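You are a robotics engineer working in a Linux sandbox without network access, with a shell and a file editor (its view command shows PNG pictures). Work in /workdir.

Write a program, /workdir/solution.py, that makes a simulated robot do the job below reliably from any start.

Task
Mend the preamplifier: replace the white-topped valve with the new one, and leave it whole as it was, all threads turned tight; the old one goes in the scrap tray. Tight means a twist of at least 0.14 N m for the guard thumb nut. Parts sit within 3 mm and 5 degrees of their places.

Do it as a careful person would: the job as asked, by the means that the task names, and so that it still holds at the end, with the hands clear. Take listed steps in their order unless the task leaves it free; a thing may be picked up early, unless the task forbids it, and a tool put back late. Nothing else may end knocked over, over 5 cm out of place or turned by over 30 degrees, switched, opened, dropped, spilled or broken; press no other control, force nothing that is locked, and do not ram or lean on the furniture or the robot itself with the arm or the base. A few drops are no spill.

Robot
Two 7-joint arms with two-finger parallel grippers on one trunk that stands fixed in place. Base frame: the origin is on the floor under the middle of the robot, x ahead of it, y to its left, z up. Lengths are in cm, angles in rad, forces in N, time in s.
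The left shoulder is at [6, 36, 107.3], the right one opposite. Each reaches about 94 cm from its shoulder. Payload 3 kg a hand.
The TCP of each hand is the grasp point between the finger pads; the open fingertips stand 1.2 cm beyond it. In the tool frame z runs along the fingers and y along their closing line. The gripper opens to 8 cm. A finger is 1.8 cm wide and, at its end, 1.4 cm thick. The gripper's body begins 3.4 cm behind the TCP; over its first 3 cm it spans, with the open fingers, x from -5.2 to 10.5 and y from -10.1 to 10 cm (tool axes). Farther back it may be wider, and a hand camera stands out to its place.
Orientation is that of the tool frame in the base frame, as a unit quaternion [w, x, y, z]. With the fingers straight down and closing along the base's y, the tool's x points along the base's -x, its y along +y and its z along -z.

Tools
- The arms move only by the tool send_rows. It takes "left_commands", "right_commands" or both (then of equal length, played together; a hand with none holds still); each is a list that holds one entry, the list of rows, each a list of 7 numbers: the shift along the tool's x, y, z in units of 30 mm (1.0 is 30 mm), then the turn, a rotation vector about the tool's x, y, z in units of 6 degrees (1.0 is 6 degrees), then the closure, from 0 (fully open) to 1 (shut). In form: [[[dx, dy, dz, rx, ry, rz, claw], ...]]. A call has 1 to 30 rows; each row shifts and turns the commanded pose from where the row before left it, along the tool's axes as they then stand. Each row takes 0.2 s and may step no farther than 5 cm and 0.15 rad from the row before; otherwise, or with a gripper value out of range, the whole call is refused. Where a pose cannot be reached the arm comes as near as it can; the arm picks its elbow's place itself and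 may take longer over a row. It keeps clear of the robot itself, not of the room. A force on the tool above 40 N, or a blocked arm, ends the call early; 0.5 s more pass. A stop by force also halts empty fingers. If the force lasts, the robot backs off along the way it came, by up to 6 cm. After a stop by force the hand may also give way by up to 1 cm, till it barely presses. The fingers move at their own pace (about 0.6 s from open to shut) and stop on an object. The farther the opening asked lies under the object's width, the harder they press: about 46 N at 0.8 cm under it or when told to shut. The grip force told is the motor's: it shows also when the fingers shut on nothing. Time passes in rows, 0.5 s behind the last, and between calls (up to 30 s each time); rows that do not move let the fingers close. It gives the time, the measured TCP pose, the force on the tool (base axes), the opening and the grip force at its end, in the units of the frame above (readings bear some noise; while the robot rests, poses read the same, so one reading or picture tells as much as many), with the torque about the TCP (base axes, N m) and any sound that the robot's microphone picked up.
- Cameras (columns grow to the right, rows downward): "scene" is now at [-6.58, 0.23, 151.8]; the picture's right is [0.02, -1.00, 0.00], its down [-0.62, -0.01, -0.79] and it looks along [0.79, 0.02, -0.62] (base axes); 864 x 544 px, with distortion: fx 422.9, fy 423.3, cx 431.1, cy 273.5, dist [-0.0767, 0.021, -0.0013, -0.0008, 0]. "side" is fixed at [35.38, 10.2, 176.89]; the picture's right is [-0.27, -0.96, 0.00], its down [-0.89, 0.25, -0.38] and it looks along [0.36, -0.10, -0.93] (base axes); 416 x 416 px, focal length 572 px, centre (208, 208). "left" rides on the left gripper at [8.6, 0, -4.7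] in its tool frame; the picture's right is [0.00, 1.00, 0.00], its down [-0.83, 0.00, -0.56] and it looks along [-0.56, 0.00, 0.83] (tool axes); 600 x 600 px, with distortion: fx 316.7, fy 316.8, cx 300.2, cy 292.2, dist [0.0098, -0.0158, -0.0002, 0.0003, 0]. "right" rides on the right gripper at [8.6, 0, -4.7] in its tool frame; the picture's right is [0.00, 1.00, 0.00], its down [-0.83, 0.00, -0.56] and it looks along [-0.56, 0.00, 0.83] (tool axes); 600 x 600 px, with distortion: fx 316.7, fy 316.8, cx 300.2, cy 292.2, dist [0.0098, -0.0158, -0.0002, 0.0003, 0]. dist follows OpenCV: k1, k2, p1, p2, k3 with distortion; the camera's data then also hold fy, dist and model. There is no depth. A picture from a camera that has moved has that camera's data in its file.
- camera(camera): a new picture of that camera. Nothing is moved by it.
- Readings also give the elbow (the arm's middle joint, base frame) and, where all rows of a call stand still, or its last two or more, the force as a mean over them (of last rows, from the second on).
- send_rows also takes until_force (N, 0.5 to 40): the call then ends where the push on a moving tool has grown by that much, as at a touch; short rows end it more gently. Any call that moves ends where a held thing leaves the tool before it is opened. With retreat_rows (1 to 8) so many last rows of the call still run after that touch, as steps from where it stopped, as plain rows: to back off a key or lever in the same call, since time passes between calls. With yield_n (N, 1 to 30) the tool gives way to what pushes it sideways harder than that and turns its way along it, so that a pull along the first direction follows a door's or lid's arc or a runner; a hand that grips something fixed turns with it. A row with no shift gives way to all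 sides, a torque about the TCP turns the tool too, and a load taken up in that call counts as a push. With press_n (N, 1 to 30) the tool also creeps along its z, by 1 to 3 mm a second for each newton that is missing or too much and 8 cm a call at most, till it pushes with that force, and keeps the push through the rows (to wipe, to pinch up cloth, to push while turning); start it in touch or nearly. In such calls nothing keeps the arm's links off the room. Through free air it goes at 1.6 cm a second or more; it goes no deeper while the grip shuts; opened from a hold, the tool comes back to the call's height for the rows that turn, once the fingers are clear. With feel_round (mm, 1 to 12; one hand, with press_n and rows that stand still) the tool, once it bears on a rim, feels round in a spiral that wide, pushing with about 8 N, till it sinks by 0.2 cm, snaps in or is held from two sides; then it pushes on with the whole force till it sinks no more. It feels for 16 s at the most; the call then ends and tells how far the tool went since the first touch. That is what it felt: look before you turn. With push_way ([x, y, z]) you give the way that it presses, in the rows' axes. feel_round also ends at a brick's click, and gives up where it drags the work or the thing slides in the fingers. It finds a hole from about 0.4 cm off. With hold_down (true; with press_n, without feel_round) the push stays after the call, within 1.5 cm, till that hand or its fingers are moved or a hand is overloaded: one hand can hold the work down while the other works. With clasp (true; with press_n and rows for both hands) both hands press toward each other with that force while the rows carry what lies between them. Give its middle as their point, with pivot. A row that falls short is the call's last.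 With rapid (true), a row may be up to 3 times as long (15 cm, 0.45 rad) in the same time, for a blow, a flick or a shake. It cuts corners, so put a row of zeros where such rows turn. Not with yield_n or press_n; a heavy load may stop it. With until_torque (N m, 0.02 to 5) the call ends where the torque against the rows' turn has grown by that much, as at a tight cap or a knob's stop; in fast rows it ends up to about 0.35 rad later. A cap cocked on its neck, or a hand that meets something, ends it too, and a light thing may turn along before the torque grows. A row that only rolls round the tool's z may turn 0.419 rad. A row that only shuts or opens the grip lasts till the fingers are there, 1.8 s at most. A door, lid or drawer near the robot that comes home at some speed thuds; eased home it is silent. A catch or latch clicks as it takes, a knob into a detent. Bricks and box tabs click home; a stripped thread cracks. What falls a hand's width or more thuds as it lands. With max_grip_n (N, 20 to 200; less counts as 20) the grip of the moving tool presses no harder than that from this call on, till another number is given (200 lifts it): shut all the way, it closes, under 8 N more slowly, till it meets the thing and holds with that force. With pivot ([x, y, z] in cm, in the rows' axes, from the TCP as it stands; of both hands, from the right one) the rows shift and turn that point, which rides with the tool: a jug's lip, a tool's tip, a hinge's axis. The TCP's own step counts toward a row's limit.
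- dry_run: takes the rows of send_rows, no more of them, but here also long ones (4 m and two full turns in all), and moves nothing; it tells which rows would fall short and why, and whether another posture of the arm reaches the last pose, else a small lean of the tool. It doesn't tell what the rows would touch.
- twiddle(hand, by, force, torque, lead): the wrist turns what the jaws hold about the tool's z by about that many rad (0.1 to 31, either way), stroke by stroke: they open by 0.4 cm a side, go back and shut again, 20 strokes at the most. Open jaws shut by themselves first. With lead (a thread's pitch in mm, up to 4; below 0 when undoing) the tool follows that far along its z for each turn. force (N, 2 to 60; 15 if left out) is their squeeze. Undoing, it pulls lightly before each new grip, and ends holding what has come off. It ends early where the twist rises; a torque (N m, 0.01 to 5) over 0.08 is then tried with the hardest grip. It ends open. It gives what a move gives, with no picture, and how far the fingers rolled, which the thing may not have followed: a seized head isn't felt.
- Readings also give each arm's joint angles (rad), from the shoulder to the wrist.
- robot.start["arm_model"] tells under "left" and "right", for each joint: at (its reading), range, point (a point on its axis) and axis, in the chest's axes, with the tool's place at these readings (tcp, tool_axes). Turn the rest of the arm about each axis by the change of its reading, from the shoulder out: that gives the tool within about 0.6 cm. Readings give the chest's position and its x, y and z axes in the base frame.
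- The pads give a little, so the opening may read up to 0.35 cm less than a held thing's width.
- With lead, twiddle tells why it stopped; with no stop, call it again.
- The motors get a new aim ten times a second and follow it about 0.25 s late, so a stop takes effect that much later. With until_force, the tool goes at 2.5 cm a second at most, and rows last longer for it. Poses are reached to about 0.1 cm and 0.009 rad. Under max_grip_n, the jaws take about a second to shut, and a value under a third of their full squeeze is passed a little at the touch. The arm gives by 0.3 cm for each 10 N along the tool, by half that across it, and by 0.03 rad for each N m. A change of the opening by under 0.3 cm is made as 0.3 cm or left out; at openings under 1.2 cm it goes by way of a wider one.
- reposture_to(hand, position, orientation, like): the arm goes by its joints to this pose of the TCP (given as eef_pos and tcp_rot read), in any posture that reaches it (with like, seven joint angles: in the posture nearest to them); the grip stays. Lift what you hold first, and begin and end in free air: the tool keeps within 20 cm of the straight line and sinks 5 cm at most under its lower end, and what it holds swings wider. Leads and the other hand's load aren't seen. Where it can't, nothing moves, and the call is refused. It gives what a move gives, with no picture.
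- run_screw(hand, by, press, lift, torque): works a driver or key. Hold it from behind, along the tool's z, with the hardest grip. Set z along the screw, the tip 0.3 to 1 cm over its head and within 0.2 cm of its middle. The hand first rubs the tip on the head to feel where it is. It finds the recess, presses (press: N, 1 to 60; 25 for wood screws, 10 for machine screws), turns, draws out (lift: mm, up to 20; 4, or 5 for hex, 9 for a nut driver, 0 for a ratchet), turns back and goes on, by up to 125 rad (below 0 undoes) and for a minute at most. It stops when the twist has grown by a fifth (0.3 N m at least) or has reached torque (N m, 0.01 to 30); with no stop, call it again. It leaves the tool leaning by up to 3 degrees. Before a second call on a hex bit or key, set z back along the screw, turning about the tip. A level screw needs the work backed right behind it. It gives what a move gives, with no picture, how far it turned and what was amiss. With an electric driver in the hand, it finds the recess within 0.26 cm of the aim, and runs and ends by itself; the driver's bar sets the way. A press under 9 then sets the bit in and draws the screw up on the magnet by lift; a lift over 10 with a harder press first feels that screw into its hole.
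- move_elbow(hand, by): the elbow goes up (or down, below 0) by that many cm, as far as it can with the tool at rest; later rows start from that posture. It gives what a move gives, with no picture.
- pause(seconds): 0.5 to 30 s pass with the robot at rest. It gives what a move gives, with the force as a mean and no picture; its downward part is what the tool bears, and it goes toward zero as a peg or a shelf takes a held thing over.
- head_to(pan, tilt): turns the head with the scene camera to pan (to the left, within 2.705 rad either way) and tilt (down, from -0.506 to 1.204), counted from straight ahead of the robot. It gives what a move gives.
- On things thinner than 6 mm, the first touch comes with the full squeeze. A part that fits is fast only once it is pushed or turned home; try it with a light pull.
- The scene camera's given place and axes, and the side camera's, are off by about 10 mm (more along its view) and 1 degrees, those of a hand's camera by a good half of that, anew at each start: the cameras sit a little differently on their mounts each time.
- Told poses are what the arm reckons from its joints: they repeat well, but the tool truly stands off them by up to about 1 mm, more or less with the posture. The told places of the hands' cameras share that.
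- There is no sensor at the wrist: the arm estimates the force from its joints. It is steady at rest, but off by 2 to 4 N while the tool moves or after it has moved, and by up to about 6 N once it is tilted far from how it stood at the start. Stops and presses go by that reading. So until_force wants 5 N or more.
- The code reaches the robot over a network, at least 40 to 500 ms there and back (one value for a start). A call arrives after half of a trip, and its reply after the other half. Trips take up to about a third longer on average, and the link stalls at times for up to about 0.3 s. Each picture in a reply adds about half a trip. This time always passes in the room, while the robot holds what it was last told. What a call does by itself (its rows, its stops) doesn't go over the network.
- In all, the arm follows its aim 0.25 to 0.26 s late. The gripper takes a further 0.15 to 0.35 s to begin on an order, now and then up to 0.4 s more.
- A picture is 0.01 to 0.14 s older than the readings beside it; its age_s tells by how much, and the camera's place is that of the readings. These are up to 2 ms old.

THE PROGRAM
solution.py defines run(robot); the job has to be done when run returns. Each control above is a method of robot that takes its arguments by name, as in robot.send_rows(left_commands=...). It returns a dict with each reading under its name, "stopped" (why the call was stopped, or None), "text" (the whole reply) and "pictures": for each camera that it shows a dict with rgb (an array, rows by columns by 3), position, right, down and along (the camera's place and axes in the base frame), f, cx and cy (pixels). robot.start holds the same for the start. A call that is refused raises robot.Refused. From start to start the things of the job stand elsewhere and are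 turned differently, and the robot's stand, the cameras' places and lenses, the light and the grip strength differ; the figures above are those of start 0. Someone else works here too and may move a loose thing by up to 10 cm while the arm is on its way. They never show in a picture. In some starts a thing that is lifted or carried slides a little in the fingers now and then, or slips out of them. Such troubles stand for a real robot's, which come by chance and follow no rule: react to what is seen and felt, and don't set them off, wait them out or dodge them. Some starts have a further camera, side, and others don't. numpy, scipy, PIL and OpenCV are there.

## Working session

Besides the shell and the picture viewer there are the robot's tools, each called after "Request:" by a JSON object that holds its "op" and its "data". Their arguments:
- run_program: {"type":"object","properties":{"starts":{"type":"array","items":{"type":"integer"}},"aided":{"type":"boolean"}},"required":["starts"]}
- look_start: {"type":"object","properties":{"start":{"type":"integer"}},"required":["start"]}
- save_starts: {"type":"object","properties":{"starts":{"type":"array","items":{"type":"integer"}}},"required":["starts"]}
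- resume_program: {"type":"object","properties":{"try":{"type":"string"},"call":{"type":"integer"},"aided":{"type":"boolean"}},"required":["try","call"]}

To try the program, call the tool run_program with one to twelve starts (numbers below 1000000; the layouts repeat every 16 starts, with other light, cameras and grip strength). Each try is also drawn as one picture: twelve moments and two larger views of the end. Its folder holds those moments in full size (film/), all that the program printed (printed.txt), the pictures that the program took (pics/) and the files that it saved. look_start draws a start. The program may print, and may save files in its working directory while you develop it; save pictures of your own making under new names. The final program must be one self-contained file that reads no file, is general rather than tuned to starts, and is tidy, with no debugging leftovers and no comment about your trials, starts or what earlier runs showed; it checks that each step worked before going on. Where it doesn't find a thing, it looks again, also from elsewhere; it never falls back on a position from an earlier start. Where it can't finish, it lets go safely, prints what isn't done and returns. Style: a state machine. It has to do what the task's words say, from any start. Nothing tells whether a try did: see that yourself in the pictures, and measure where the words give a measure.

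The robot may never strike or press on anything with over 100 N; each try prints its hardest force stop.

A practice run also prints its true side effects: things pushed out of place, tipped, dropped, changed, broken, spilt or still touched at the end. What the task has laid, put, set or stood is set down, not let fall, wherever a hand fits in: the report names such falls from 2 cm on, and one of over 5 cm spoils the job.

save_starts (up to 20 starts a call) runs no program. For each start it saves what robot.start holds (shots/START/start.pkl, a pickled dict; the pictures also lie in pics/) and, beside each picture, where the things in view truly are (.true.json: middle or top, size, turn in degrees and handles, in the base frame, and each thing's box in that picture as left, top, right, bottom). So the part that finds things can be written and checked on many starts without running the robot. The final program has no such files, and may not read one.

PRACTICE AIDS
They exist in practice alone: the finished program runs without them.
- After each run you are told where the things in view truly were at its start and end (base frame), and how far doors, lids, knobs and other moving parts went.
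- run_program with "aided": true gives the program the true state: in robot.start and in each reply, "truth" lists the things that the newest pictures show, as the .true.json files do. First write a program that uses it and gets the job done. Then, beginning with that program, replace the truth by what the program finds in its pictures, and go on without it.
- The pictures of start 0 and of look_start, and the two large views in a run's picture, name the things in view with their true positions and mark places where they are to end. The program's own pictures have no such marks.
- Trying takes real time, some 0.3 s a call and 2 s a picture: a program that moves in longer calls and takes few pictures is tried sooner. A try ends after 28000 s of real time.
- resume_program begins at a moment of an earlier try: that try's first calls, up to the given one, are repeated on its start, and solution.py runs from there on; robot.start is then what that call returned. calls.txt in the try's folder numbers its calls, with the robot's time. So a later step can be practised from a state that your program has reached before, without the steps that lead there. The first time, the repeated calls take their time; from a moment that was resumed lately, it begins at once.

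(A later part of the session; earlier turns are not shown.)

Request:
{"op": "run_program", "data": {"starts": [71,72,73,74,75,76,77,78,79,80,82,86], "aided": true}}

```text
start 71: the program ran to its end; ended at 685 s after 257 calls; force stops 0; side effects: amp valve broken; picture: runs/039_start71/film.png
truly, at the start (base frame, cm): guard plate middle [66.1, 10.0, 93.9], turned -90.0 degrees; valve middle [65.5, -6.8, 81.5], turned -91.0 degrees; valve shield middle [66.1, 10.0, 88.8], turned -90.0 degrees; guard thumb nut middle [66.1, 15.6, 95.1], turned -90.0 degrees; guard thumb nut middle [66.1, 4.4, 95.1], turned -90.0 degrees; white-topped valve middle [66.1, 10.0, 88.7], turned -90.0 degrees; scrap tray top [74.4, -22.3, 80.4], turned -106.0 degrees; valve holder middle [63.6, 23.4, 81.0], turned -77.0 degrees; valve preamplifier middle [67.3, 10.0, 87.7], turned -90.0 degrees; pencil middle [87.3, -18.4, 88.9], turned -29.0 degrees; scrap tray middle [74.4, -22.3, 81.2], turned -106.0 degrees; pen middle [87.6, -21.5, 87.5], turned 29.0 degrees; pen middle [89.9, -22.8, 87.5], turned 91.0 degrees; pencil middle [92.8, -21.6, 88.9], turned 150.0 degrees; marker pen middle [90.3, -18.3, 87.1], turned 17.0 degrees; preamplifier leaflet middle [85.7, 7.8, 93.3], turned -88.0 degrees
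truly, at the end (base frame, cm): guard plate middle [66.1, 10.0, 93.9], turned -90.0 degrees; valve middle [800.0, -326.6, -6002.3], turned 29.0 degrees; valve shield middle [66.1, 10.0, 88.8], turned -90.0 degrees; guard thumb nut middle [66.1, 15.6, 95.1], turned -90.0 degrees; guard thumb nut middle [66.1, 4.4, 95.1], turned -90.0 degrees; white-topped valve middle [66.1, 10.0, 88.7], turned -90.0 degrees; scrap tray top [74.4, -22.3, 80.4], turned -106.0 degrees; valve holder middle [63.6, 23.4, 81.0], turned -77.0 degrees
truly, parts that move: top sideboard drawer slides from 0 (shut) to 308 (open) mm: 0 at the start, 0 to 0 on the way, 0 at the end
Trying to stand the new valve in the holder: injected drop
Trying to stand the new valve in the holder: not to be found: the new valve
Trying to stand the new valve in the holder: not to be found: the new valve
Trying to stand the new valve in the holder: not to be found: the new valve
Trying to stand the new valve in the holder: not to be found: the new valve
Trying to stand the new valve in the holder: not to be found: the new valve
Trying to stand the new valve in the holder: not to be found: the new valve
Trying to stand the new valve in the holder: not to be found: the new valve
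Trying to stand the new valve in the holder: not to be found: the new valve
Trying to stand the new valve in the holder: not to be found: the new valve
Trying to stand the new valve in the holder: not to be found: the new valve
Trying to stand the new valve in the holder: not to be found: the new valve
Trying to stand the new valve in the holder: not to be found: the new valve
Trying to stand the new valve in the holder: not to be found: the new valve
Trying to stand the new valve in the holder: not to be found: the new valve
Not done: stand the new valve in the holder; undo the thumb nuts; take off the guard plate; take off the shield; put the old valve in the scrap tray; fit the new valve; put the shield back; put the guard plate back; tighten the thumb nuts; check the work

start 72: the program ran to its end; ended at 1613 s after 576 calls; force stops 0; side effects: none; picture: runs/039_start72/film.png
truly, at the start (base frame, cm): guard plate middle [76.1, 15.0, 93.9], turned -90.0 degrees; valve middle [77.5, 40.3, 81.5], turned 158.0 degrees; valve shield middle [76.1, 15.0, 88.8], turned -90.0 degrees; guard thumb nut middle [76.1, 20.6, 95.1], turned -90.0 degrees; guard thumb nut middle [76.1, 9.4, 95.1], turned -90.0 degrees; white-topped valve middle [76.1, 15.0, 88.7], turned -90.0 degrees; scrap tray top [78.3, -19.1, 80.4], turned -95.0 degrees; scrap tray middle [78.3, -19.1, 81.2], turned -95.0 degrees
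truly, at the end (base frame, cm): guard plate middle [78.4, 43.9, 80.5], turned -121.0 degrees; valve middle [76.1, 15.0, 88.7], turned -90.0 degrees; valve shield middle [82.2, -3.5, 81.9], turned 142.0 degrees; guard thumb nut middle [74.4, 33.5, 80.7], turned 116.0 degrees; guard thumb nut middle [75.2, 4.7, 80.7], turned 53.0 degrees; white-topped valve middle [79.7, -19.4, 81.9], turned 178.0 degrees; scrap tray top [78.4, -19.1, 80.4], turned -96.0 degrees
truly, parts that move: top sideboard drawer slides from 0 (shut) to 308 (open) mm: 0 at the start, 0 to 0 on the way, 0 at the end; left sideboard door turns from 0 (shut) to 108 (open) degrees: 0 at the start, 0 to 0 on the way, 0 at the end
Trying to stand the new valve in the holder: injected drop
Trying to undo the thumb nuts: injected drop
Trying to undo the thumb nuts: injected drop
Trying to put the old valve in the scrap tray: injected drop
Trying to put the old valve in the scrap tray: no grip suits the old valve
Trying to put the old valve in the scrap tray: no grip suits the old valve
Trying to put the old valve in the scrap tray: no grip suits the old valve
Trying to put the old valve in the scrap tray: no grip suits the old valve
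Trying to put the old valve in the scrap tray: no grip suits the old valve
Trying to put the old valve in the scrap tray: no grip suits the old valve
Trying to put the old valve in the scrap tray: not where it was: the shield
Trying to fit the new valve: injected drop
Trying to take off the shield: not to be found: the shield
Trying to take off the shield: not to be found: the shield
Trying to put the shield back: the shield can't be reached
Trying to put the shield back: the shield can't be reached
Trying to put the shield back: the shield can't be reached
Trying to put the shield back: the shield can't be reached
Trying to put the shield back: the shield can't be reached
Trying to put the shield back: the shield can't be reached
Trying to put the shield back: the shield can't be reached
Trying to put the shield back: the shield can't be reached
Trying to put the shield back: the shield can't be reached
Trying to put the shield back: the shield can't be reached
Trying to put the shield back: not to be found: the shield
Trying to put the shield back: not to be found: the shield
Trying to put the shield back: the shield can't be reached
Trying to put the shield back: the shield can't be reached
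Trying to put the shield back: the shield can't be reached
Not done: put the shield back; put the guard plate back; tighten the thumb nuts; check the work

start 73: the program ran to its end; ended at 826 s after 283 calls; force stops 0; side effects: amp nut0 on the floor; picture: runs/039_start73/film.png
truly, at the start (base frame, cm): guard plate middle [71.1, 0.0, 93.9], turned -90.0 degrees; valve middle [72.3, 26.4, 81.5], turned 35.0 degrees; valve shield middle [71.1, 0.0, 88.8], turned -90.0 degrees; guard thumb nut middle [71.1, 5.6, 95.1], turned -90.0 degrees; guard thumb nut middle [71.1, -5.6, 95.1], turned -90.0 degrees; white-topped valve middle [71.1, 0.0, 88.7], turned -90.0 degrees; scrap tray top [72.6, -24.3, 80.4], turned -127.0 degrees; valve holder middle [73.6, 13.5, 81.0], turned -111.0 degrees; scrap tray middle [72.6, -24.3, 81.2], turned -127.0 degrees
truly, at the end (base frame, cm): guard plate middle [71.1, 0.0, 93.9], turned -90.0 degrees; valve middle [73.7, 13.8, 84.7], turned 121.0 degrees; valve shield middle [71.1, 0.0, 88.8], turned -90.0 degrees; guard thumb nut middle [47.0, 6.7, 0.7], turned -166.0 degrees; guard thumb nut middle [71.1, -5.6, 95.1], turned -90.0 degrees; white-topped valve middle [71.1, 0.0, 88.7], turned -90.0 degrees; scrap tray top [72.6, -24.3, 80.4], turned -127.0 degrees
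truly, parts that move: top sideboard drawer slides from 0 (shut) to 308 (open) mm: 0 at the start, 0 to 0 on the way, 0 at the end; left sideboard door turns from 0 (shut) to 108 (open) degrees: 0 at the start, 0 to 0 on the way, 0 at the end
Trying to undo the thumb nuts: injected drop
Trying to undo the thumb nuts: not to be found: the left nut
Trying to undo the thumb nuts: not to be found: the left nut
Trying to undo the thumb nuts: not to be found: the left nut
Trying to undo the thumb nuts: not to be found: the left nut
Trying to undo the thumb nuts: not to be found: the left nut
Trying to undo the thumb nuts: not to be found: the left nut
Trying to undo the thumb nuts: not to be found: the left nut
Trying to undo the thumb nuts: not to be found: the left nut
Trying to undo the thumb nuts: not to be found: the left nut
Trying to undo the thumb nuts: not to be found: the left nut
Trying to undo the thumb nuts: not to be found: the left nut
Trying to undo the thumb nuts: not to be found: the left nut
Trying to undo the thumb nuts: not to be found: the left nut
Trying to undo the thumb nuts: not to be found: the left nut
Not done: undo the thumb nuts; take off the guard plate; take off the shield; put the old valve in the scrap tray; fit the new valve; put the shield back; put the guard plate back; tighten the thumb nuts; check the work

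start 74: the program ran to its end; ended at 729 s after 268 calls; force stops 0; side effects: none; picture: runs/039_start74/film.png
truly, at the start (base frame, cm): guard plate middle [71.1, 10.0, 93.9], turned -90.0 degrees; valve middle [67.6, 26.2, 81.5], turned -55.0 degrees; valve shield middle [71.1, 10.0, 88.8], turned -90.0 degrees; guard thumb nut middle [71.1, 15.6, 95.1], turned -90.0 degrees; guard thumb nut middle [71.1, 4.4, 95.1], turned -90.0 degrees; white-topped valve middle [71.1, 10.0, 88.7], turned -90.0 degrees; scrap tray top [79.2, -18.2, 80.4], turned -88.0 degrees; valve preamplifier middle [72.3, 10.0, 87.7], turned -90.0 degrees; scrap tray middle [79.2, -18.2, 81.2], turned -88.0 degrees
truly, at the end (base frame, cm): guard plate middle [71.1, 10.0, 93.9], turned -90.0 degrees; valve middle [72.8, 25.2, 84.7], turned 112.0 degrees; valve shield middle [71.1, 10.0, 88.8], turned -90.0 degrees; guard thumb nut middle [15.8, -4.3, 5.6], turned -124.0 degrees; guard thumb nut middle [71.1, 4.4, 95.1], turned -90.0 degrees; white-topped valve middle [71.1, 10.0, 88.7], turned -90.0 degrees; scrap tray top [79.2, -18.2, 80.4], turned -88.0 degrees
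truly, parts that move: top sideboard drawer slides from 0 (shut) to 308 (open) mm: 0 at the start, 0 to 0 on the way, 0 at the end; left sideboard door turns from 0 (shut) to 108 (open) degrees: 0 at the start, 0 to 0 on the way, 0 at the end
Trying to undo the thumb nuts: injected drop
Trying to undo the thumb nuts: not to be found: the left nut
Trying to undo the thumb nuts: not to be found: the left nut
Trying to undo the thumb nuts: not to be found: the left nut
Trying to undo the thumb nuts: not to be found: the left nut
Trying to undo the thumb nuts: not to be found: the left nut
Trying to undo the thumb nuts: not to be found: the left nut
Trying to undo the thumb nuts: not to be found: the left nut
Trying to undo the thumb nuts: not to be found: the left nut
Trying to undo the thumb nuts: not to be found: the left nut
Trying to undo the thumb nuts: not to be found: the left nut
Trying to undo the thumb nuts: not to be found: the left nut
Trying to undo the thumb nuts: not to be found: the left nut
Trying to undo the thumb nuts: not to be found: the left nut
Trying to undo the thumb nuts: not to be found: the left nut
Not done: undo the thumb nuts; take off the guard plate; take off the shield; put the old valve in the scrap tray; fit the new valve; put the shield back; put the guard plate back; tighten the thumb nuts; check the work

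start 75: the program ran to its end; ended at 1312 s after 324 calls; force stops 0; side effects: none; picture: runs/039_start75/film.png
truly, at the start (base frame, cm): guard plate middle [61.1, 15.0, 93.9], turned -90.0 degrees; valve middle [57.0, 34.7, 81.5], turned -49.0 degrees; valve shield middle [61.1, 15.0, 88.8], turned -90.0 degrees; guard thumb nut middle [61.1, 20.6, 95.1], turned -90.0 degrees; guard thumb nut middle [61.1, 9.4, 95.1], turned -90.0 degrees; white-topped valve middle [61.1, 15.0, 88.7], turned -90.0 degrees; scrap tray top [64.0, -20.1, 80.4], turned -67.0 degrees; pencil middle [82.3, -13.4, 88.9], turned -29.0 degrees; scrap tray middle [64.0, -20.1, 81.2], turned -67.0 degrees; pen middle [82.6, -16.5, 87.5], turned 29.0 degrees; pen middle [84.9, -17.8, 87.5], turned 91.0 degrees; valve preamplifier middle [62.3, 15.0, 87.7], turned -90.0 degrees; valve holder middle [65.8, 31.7, 81.0], turned -103.0 degrees; marker pen middle [85.3, -13.3, 87.1], turned 17.0 degrees; pencil middle [87.8, -16.6, 88.9], turned 150.0 degrees; pen middle [87.5, -13.6, 87.5], turned -152.0 degrees
truly, at the end (base frame, cm): guard plate middle [61.1, 14.9, 93.9], turned -90.0 degrees; valve middle [61.0, 15.0, 88.7], turned -90.0 degrees; valve shield middle [61.0, 15.0, 88.8], turned -90.0 degrees; guard thumb nut middle [61.0, 20.6, 95.1], turned -84.0 degrees; guard thumb nut middle [61.0, 9.4, 95.1], turned 119.0 degrees; white-topped valve middle [64.2, -20.3, 81.9], turned -158.0 degrees; scrap tray top [64.0, -20.1, 80.4], turned -67.0 degrees; valve holder middle [65.8, 31.7, 81.0], turned -103.0 degrees; valve preamplifier middle [62.1, 15.0, 87.7], turned -90.0 degrees; scrap tray middle [64.0, -20.1, 81.2], turned -67.0 degrees
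truly, parts that move: top sideboard drawer slides from 0 (shut) to 308 (open) mm: 0 at the start, 0 to 0 on the way, 0 at the end; left sideboard door turns from 0 (shut) to 108 (open) degrees: 0 at the start, 0 to 0 on the way, 0 at the end
Trying to take off the guard plate: injected drop
Trying to put the guard plate back: the guard plate had to be laid down anew
Trying to tighten the thumb nuts: not where it was: the right nut
The preamplifier is mended.

start 76: the program ran to its end; ended at 1375 s after 467 calls; force stops 0; side effects: none; picture: runs/039_start76/film.png
truly, at the start (base frame, cm): guard plate middle [76.1, 10.0, 93.9], turned -90.0 degrees; valve middle [74.8, 32.5, 81.5], turned -104.0 degrees; valve shield middle [76.1, 10.0, 88.8], turned -90.0 degrees; guard thumb nut middle [76.1, 15.6, 95.1], turned -90.0 degrees; guard thumb nut middle [76.1, 4.4, 95.1], turned -90.0 degrees; white-topped valve middle [76.1, 10.0, 88.7], turned -90.0 degrees; scrap tray top [75.9, -13.8, 80.4], turned -89.0 degrees; scrap tray middle [75.9, -13.8, 81.2], turned -89.0 degrees; pencil middle [97.3, -18.4, 88.9], turned -29.0 degrees; pen middle [97.6, -21.5, 87.5], turned 29.0 degrees; pen middle [99.9, -22.8, 87.5], turned 91.0 degrees; marker pen middle [100.3, -18.3, 87.1], turned 17.0 degrees; valve preamplifier middle [77.3, 10.0, 87.7], turned -90.0 degrees
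truly, at the end (base frame, cm): guard plate middle [76.4, 46.9, 80.5], turned -1.0 degrees; valve middle [77.4, 23.7, 84.7], turned 115.0 degrees; valve shield middle [76.1, 10.0, 88.9], turned -86.0 degrees; guard thumb nut middle [75.5, 19.6, 80.7], turned 154.0 degrees; guard thumb nut middle [74.3, 34.9, 80.7], turned 62.0 degrees; white-topped valve middle [76.1, 10.0, 88.7], turned -90.0 degrees; scrap tray top [75.9, -13.8, 80.4], turned -89.0 degrees
truly, parts that move: top sideboard drawer slides from 0 (shut) to 308 (open) mm: 0 at the start, 0 to 0 on the way, 0 at the end; left sideboard door turns from 0 (shut) to 108 (open) degrees: 0 at the start, 0 to 0 on the way, 0 at the end
Trying to undo the thumb nuts: injected drop
Trying to take off the shield: injected drop
Trying to take off the shield: not to be found: the shield
Trying to take off the shield: not to be found: the shield
Trying to take off the shield: not to be found: the shield
Trying to take off the shield: not to be found: the shield
Trying to take off the shield: not to be found: the shield
Trying to take off the shield: not to be found: the shield
Trying to take off the shield: not to be found: the shield
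Trying to take off the shield: not to be found: the shield
Trying to take off the shield: not to be found: the shield
Trying to take off the shield: not to be found: the shield
Trying to put the old valve in the scrap tray: the old valve is not between the fingers
Trying to put the old valve in the scrap tray: the left hand met something on its way
Trying to put the old valve in the scrap tray: the left hand met something on its way
Trying to put the old valve in the scrap tray: the left hand met something on its way
Trying to put the old valve in the scrap tray: the left hand met something on its way
Trying to put the old valve in the scrap tray: the old valve is not between the fingers
Trying to put the old valve in the scrap tray: the left hand met something on its way
Trying to put the old valve in the scrap tray: the left hand met something on its way
Trying to put the old valve in the scrap tray: the left hand met something on its way
Trying to put the old valve in the scrap tray: the left hand met something on its way
Trying to put the old valve in the scrap tray: the left hand met something on its way
Trying to put the old valve in the scrap tray: the left hand met something on its way
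Trying to put the old valve in the scrap tray: the left hand met something on its way
Trying to put the old valve in the scrap tray: the left hand met something on its way
Trying to put the old valve in the scrap tray: the left hand met something on its way
Not done: put the old valve in the scrap tray; fit the new valve; put the shield back; put the guard plate back; tighten the thumb nuts; check the work

start 77: the program ran to its end; ended at 1199 s after 290 calls; force stops 0; side effects: none; picture: runs/039_start77/film.png
truly, at the start (base frame, cm): guard plate middle [71.1, 15.0, 93.9], turned -90.0 degrees; valve middle [69.2, 39.5, 81.5], turned 82.0 degrees; valve shield middle [71.1, 15.0, 88.8], turned -90.0 degrees; guard thumb nut middle [71.1, 20.6, 95.1], turned -90.0 degrees; guard thumb nut middle [71.1, 9.4, 95.1], turned -90.0 degrees; white-topped valve middle [71.1, 15.0, 88.7], turned -90.0 degrees; scrap tray top [73.6, -19.8, 80.4], turned -57.0 degrees; scrap tray middle [73.6, -19.8, 81.2], turned -57.0 degrees
truly, at the end (base frame, cm): guard plate middle [70.8, 14.9, 93.9], turned -89.0 degrees; valve middle [70.8, 15.0, 88.7], turned -90.0 degrees; valve shield middle [70.8, 15.0, 88.8], turned -91.0 degrees; guard thumb nut middle [70.8, 20.6, 95.1], turned -107.0 degrees; guard thumb nut middle [70.8, 9.4, 95.1], turned -101.0 degrees; white-topped valve middle [73.2, -19.3, 81.9], turned 34.0 degrees; scrap tray top [73.6, -19.8, 80.4], turned -57.0 degrees
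truly, parts that move: top sideboard drawer slides from 0 (shut) to 308 (open) mm: 0 at the start, 0 to 0 on the way, 0 at the end; left sideboard door turns from 0 (shut) to 108 (open) degrees: 0 at the start, 0 to 0 on the way, 0 at the end
The preamplifier is mended.

start 78: the program ran to its end; ended at 1339 s after 339 calls; force stops 0; side effects: none; picture: runs/039_start78/film.png
truly, at the start (base frame, cm): guard plate middle [71.1, 5.0, 93.9], turned -90.0 degrees; valve middle [66.9, 29.1, 81.5], turned -103.0 degrees; valve shield middle [71.1, 5.0, 88.8], turned -90.0 degrees; guard thumb nut middle [71.1, 10.6, 95.1], turned -90.0 degrees; guard thumb nut middle [71.1, -0.6, 95.1], turned -90.0 degrees; white-topped valve middle [71.1, 5.0, 88.7], turned -90.0 degrees; scrap tray top [70.6, -17.0, 80.4], turned -94.0 degrees; scrap tray middle [70.6, -17.0, 81.2], turned -94.0 degrees; valve holder middle [71.5, 19.1, 81.0], turned -114.0 degrees
truly, at the end (base frame, cm): guard plate middle [71.3, 49.1, 80.5], turned -30.0 degrees; valve middle [71.5, 19.1, 84.7], turned 118.0 degrees; valve shield middle [71.6, 10.3, 88.8], turned -63.0 degrees; guard thumb nut middle [69.5, 33.2, 80.7], turned 117.0 degrees; guard thumb nut middle [69.3, 39.1, 80.7], turned -171.0 degrees; white-topped valve middle [71.1, 5.0, 88.7], turned -90.0 degrees; scrap tray top [70.6, -17.0, 80.4], turned -94.0 degrees
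truly, parts that move: top sideboard drawer slides from 0 (shut) to 308 (open) mm: 0 at the start, 0 to 0 on the way, 0 at the end; left sideboard door turns from 0 (shut) to 108 (open) degrees: 0 at the start, 0 to 0 on the way, 0 at the end
Trying to undo the thumb nuts: injected drop
Trying to take off the shield: injected drop
Trying to take off the shield: not to be found: the shield
Trying to take off the shield: not to be found: the shield
Trying to take off the shield: not to be found: the shield
Trying to take off the shield: not to be found: the shield
Trying to take off the shield: not to be found: the shield
Trying to take off the shield: not to be found: the shield
Trying to take off the shield: not to be found: the shield
Trying to take off the shield: not to be found: the shield
Trying to take off the shield: not to be found: the shield
Trying to take off the shield: not to be found: the shield
Trying to take off the shield: not to be found: the shield
Trying to take off the shield: not to be found: the shield
Trying to take off the shield: not to be found: the shield
Trying to take off the shield: not to be found: the shield
Not done: take off the shield; put the old valve in the scrap tray; fit the new valve; put the shield back; put the guard plate back; tighten the thumb nuts; check the work

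start 79: the program ran to its end; ended at 1720 s after 620 calls; force stops 0; side effects: amp shield on the floor; picture: runs/039_start79/film.png
truly, at the start (base frame, cm): guard plate middle [76.1, 5.0, 93.9], turned -90.0 degrees; valve middle [83.9, 19.6, 81.5], turned -57.0 degrees; valve shield middle [76.1, 5.0, 88.8], turned -90.0 degrees; guard thumb nut middle [76.1, 10.6, 95.1], turned -90.0 degrees; guard thumb nut middle [76.1, -0.6, 95.1], turned -90.0 degrees; white-topped valve middle [76.1, 5.0, 88.7], turned -90.0 degrees; scrap tray top [75.3, -17.0, 80.4], turned -91.0 degrees; valve holder middle [76.0, 23.2, 81.0], turned -96.0 degrees; scrap tray middle [75.3, -17.0, 81.2], turned -91.0 degrees
truly, at the end (base frame, cm): guard plate middle [76.4, 50.1, 80.5], turned 0.0 degrees; valve middle [75.9, 27.3, 82.9], turned -160.0 degrees; valve shield middle [-11.5, 58.2, 2.0], turned 132.0 degrees; guard thumb nut middle [74.3, 34.0, 80.7], turned 96.0 degrees; guard thumb nut middle [78.4, -31.9, 80.7], turned 175.0 degrees; white-topped valve middle [75.5, -17.2, 81.9], turned 175.0 degrees; scrap tray top [75.3, -17.0, 80.4], turned -91.0 degrees
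truly, parts that move: top sideboard drawer slides from 0 (shut) to 308 (open) mm: 0 at the start, 0 to 0 on the way, 0 at the end; left sideboard door turns from 0 (shut) to 108 (open) degrees: 0 at the start, 0 to 0 on the way, 0 at the end
Trying to stand the new valve in the holder: injected drop
Trying to take off the guard plate: the left arm was stopped: stopped in row 10 (left hand): the held thing left the tool; the commanded pose is now the measured one
Trying to take off the shield: injected drop
Trying to take off the shield: not to be found: the shield
Trying to take off the shield: not to be found: the shield
Trying to take off the shield: not to be found: the shield
Trying to take off the shield: not to be found: the shield
Trying to take off the shield: not to be found: the shield
Trying to take off the shield: not to be found: the shield
Trying to take off the shield: not to be found: the shield
Trying to take off the shield: not to be found: the shield
Trying to take off the shield: not to be found: the shield
Trying to take off the shield: not to be found: the shield
Trying to take off the shield: not to be found: the shield
Trying to take off the shield: not to be found: the shield
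Trying to fit the new valve: not where it was: the holder
Trying to fit the new valve: not where it was: the holder
Trying to fit the new valve: not where it was: the holder
Trying to fit the new valve: not where it was: the holder
Trying to fit the new valve: not where it was: the holder
Trying to fit the new valve: not where it was: the holder
Trying to fit the new valve: not where it was: the holder
Trying to fit the new valve: not where it was: the holder
Trying to fit the new valve: not where it was: the holder
Trying to fit the new valve: not where it was: the holder
Trying to fit the new valve: not where it was: the holder
Trying to fit the new valve: not where it was: the holder
Trying to fit the new valve: not where it was: the holder
Trying to fit the new valve: not where it was: the holder
Trying to fit the new valve: not where it was: the holder
Not done: fit the new valve; put the shield back; put the guard plate back; tighten the thumb nuts; check the work

start 80: the program ran to its end; ended at 1504 s after 455 calls; force stops 0; side effects: none; picture: runs/039_start80/film.png
truly, at the start (base frame, cm): guard plate middle [76.1, 5.0, 93.9], turned -90.0 degrees; valve middle [73.6, 22.3, 81.5], turned 145.0 degrees; valve shield middle [76.1, 5.0, 88.8], turned -90.0 degrees; guard thumb nut middle [76.1, 10.6, 95.1], turned -90.0 degrees; guard thumb nut middle [76.1, -0.6, 95.1], turned -90.0 degrees; white-topped valve middle [76.1, 5.0, 88.7], turned -90.0 degrees; scrap tray top [77.2, -16.3, 80.4], turned -98.0 degrees
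truly, at the end (base frame, cm): guard plate middle [76.1, 4.9, 93.9], turned -90.0 degrees; valve middle [76.0, 5.0, 88.7], turned -88.0 degrees; valve shield middle [76.0, 5.0, 88.8], turned -161.0 degrees; guard thumb nut middle [76.0, 10.6, 95.1], turned -23.0 degrees; guard thumb nut middle [76.0, -0.6, 95.1], turned 46.0 degrees; white-topped valve middle [77.1, -15.8, 81.9], turned 173.0 degrees; scrap tray top [77.2, -16.3, 80.4], turned -98.0 degrees
truly, parts that move: top sideboard drawer slides from 0 (shut) to 308 (open) mm: 0 at the start, 0 to 0 on the way, 0 at the end; left sideboard door turns from 0 (shut) to 108 (open) degrees: 0 at the start, 0 to 0 on the way, 0 at the end
Trying to put the shield back: injected drop
Trying to put the shield back: not to be found: the shield
Trying to put the shield back: the shield had to be drawn out
Trying to put the shield back: the left arm has no free way
Trying to put the shield back: there is no room to set the shield down
Trying to put the shield back: the shield had to be laid down anew
Trying to put the shield back: the left arm was stopped: its elbow has no room
Trying to tighten the thumb nuts: injected drop
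The preamplifier is mended.

start 82: the program ran to its end; ended at 934 s after 260 calls; force stops 0; side effects: amp dead broken; amp dead was dropped, not set down; picture: runs/039_start82/film.png
truly, at the start (base frame, cm): guard plate middle [76.1, 5.0, 93.9], turned -90.0 degrees; valve middle [81.5, 25.0, 81.5], turned -130.0 degrees; valve shield middle [76.1, 5.0, 88.8], turned -90.0 degrees; guard thumb nut middle [76.1, 10.6, 95.1], turned -90.0 degrees; guard thumb nut middle [76.1, -0.6, 95.1], turned -90.0 degrees; white-topped valve middle [76.1, 5.0, 88.7], turned -90.0 degrees; scrap tray top [77.5, -22.2, 80.4], turned -76.0 degrees; scrap tray middle [77.5, -22.2, 81.2], turned -76.0 degrees; valve preamplifier middle [77.3, 5.0, 87.7], turned -90.0 degrees; pencil middle [97.3, -23.4, 88.9], turned -29.0 degrees; valve holder middle [74.7, 23.6, 81.0], turned -117.0 degrees; pen middle [97.6, -26.5, 87.5], turned 29.0 degrees
truly, at the end (base frame, cm): guard plate middle [76.3, 49.3, 80.5], turned -30.0 degrees; valve middle [74.7, 23.6, 84.7], turned 101.0 degrees; valve shield middle [82.4, 19.2, 84.3], turned -30.0 degrees; guard thumb nut middle [76.4, 33.2, 80.7], turned -27.0 degrees; guard thumb nut middle [74.4, -36.9, 80.7], turned 72.0 degrees; white-topped valve middle [807.9, -431.4, -5998.6], turned 29.0 degrees; scrap tray top [77.6, -22.6, 80.4], turned -75.0 degrees
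truly, parts that move: top sideboard drawer slides from 0 (shut) to 308 (open) mm: 0 at the start, 0 to 0 on the way, 0 at the end; left sideboard door turns from 0 (shut) to 108 (open) degrees: 0 at the start, 0 to 0 on the way, 0 at the end
Trying to put the old valve in the scrap tray: injected drop
Trying to put the old valve in the scrap tray: no grip suits the old valve
Trying to put the old valve in the scrap tray: no grip suits the old valve
Trying to put the old valve in the scrap tray: no grip suits the old valve
Trying to put the old valve in the scrap tray: no grip suits the old valve
Trying to put the old valve in the scrap tray: no grip suits the old valve
Trying to put the old valve in the scrap tray: no grip suits the old valve
Trying to put the old valve in the scrap tray: no grip suits the old valve
Trying to put the old valve in the scrap tray: no grip suits the old valve
Trying to put the old valve in the scrap tray: no grip suits the old valve
Trying to put the old valve in the scrap tray: no grip suits the old valve
Trying to put the old valve in the scrap tray: no grip suits the old valve
Trying to put the old valve in the scrap tray: no grip suits the old valve
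Trying to put the old valve in the scrap tray: no grip suits the old valve
Trying to put the old valve in the scrap tray: the old valve is not in the tray
Not done: put the old valve in the scrap tray; fit the new valve; put the shield back; put the guard plate back; tighten the thumb nuts; check the work

start 86: the program ran to its end; ended at 1492 s after 506 calls; force stops 0; side effects: amp dead broken; amp dead was dropped, not set down; picture: runs/039_start86/film.png
truly, at the start (base frame, cm): guard plate middle [71.1, 10.0, 93.9], turned -90.0 degrees; valve middle [71.9, 20.4, 81.5], turned 56.0 degrees; valve shield middle [71.1, 10.0, 88.8], turned -90.0 degrees; guard thumb nut middle [71.1, 15.6, 95.1], turned -90.0 degrees; guard thumb nut middle [71.1, 4.4, 95.1], turned -90.0 degrees; white-topped valve middle [71.1, 10.0, 88.7], turned -90.0 degrees; scrap tray top [83.6, -18.6, 80.4], turned -100.0 degrees; valve holder middle [73.1, 26.3, 81.0], turned -122.0 degrees
truly, at the end (base frame, cm): guard plate middle [69.2, 47.0, 80.5], turned 60.0 degrees; valve middle [73.1, 26.3, 84.7], turned -101.0 degrees; valve shield middle [77.2, 33.1, 84.3], turned 59.0 degrees; guard thumb nut middle [71.4, 37.3, 80.7], turned 62.0 degrees; guard thumb nut middle [71.4, -6.9, 80.7], turned -48.0 degrees; white-topped valve middle [805.7, -424.2, -5997.6], turned -175.0 degrees; scrap tray top [83.6, -18.6, 80.4], turned -100.0 degrees
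truly, parts that move: top sideboard drawer slides from 0 (shut) to 308 (open) mm: 0 at the start, 0 to 0 on the way, 0 at the end; left sideboard door turns from 0 (shut) to 108 (open) degrees: 0 at the start, 0 to 0 on the way, 0 at the end
Trying to stand the new valve in the holder: the new valve had to be drawn out
Trying to take off the guard plate: injected drop
Trying to put the old valve in the scrap tray: injected drop
Trying to put the old valve in the scrap tray: the old valve is not in the tray
Trying to put the old valve in the scrap tray: the old valve is not in the tray
Trying to put the old valve in the scrap tray: the old valve is not in the tray
Trying to put the old valve in the scrap tray: the old valve is not in the tray
Trying to put the old valve in the scrap tray: the old valve is not in the tray
Trying to put the old valve in the scrap tray: the old valve is not in the tray
Trying to put the old valve in the scrap tray: the old valve is not in the tray
Trying to put the old valve in the scrap tray: the old valve is not in the tray
Trying to put the old valve in the scrap tray: the old valve is not in the tray
Trying to put the old valve in the scrap tray: the old valve is not in the tray
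Trying to put the old valve in the scrap tray: the old valve is not in the tray
Trying to put the old valve in the scrap tray: the old valve is not in the tray
Trying to put the old valve in the scrap tray: the old valve is not in the tray
Trying to put the old valve in the scrap tray: the old valve is not in the tray
Not done: put the old valve in the scrap tray; fit the new valve; put the shield back; put the guard plate back; tighten the thumb nuts; check the work
```

```bash
cd /workdir && wc -l src/*.py && cat dev/lg.sh
```

```text
    15 src/00_head.py
   237 src/10_geometry.py
   147 src/15_parts.py
   257 src/20_vision.py
   231 src/30_arm.py
   215 src/40_room.py
   568 src/50_skills.py
   546 src/60_job.py
  2216 total
#!/bin/bash
# lg.sh RUN [from_call] [to_call] [v|q|s]: compact log (s = only states, troubles, probes, notes)
for f in $(ls -d /workdir/runs/$1*); do
awk -v a=${2:-0} -v b=${3:-99999} '{n=$1; gsub(/\[/,"",n); if ($1 !~ /^\[/ || (n+0>=a && n+0<=b)) print}' $f/log.txt | if [ "$4" = v ]; then grep -v " camera  \| measure \| hold " | sed -E 's/ q=\[[^]]*\]//; s/ cpu=0\.[0-9]//; s/send_rows/rows/; s/  +/ /g'; elif [ "$4" = q ]; then cat; elif [ "$4" = s ]; then grep -v "^\[[0-9]* [0-9]*s\]     [lr] \| measure \| hold \| choose " | sed -E 's/  +/ /g'; else grep -v "^\[[0-9]* [0-9]*s\]     [lr] " | sed -E 's/  +/ /g; s/ at \[[^]]*\] [-0-9.]*//'; fi | cut -c1-${W:-210}; done
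```

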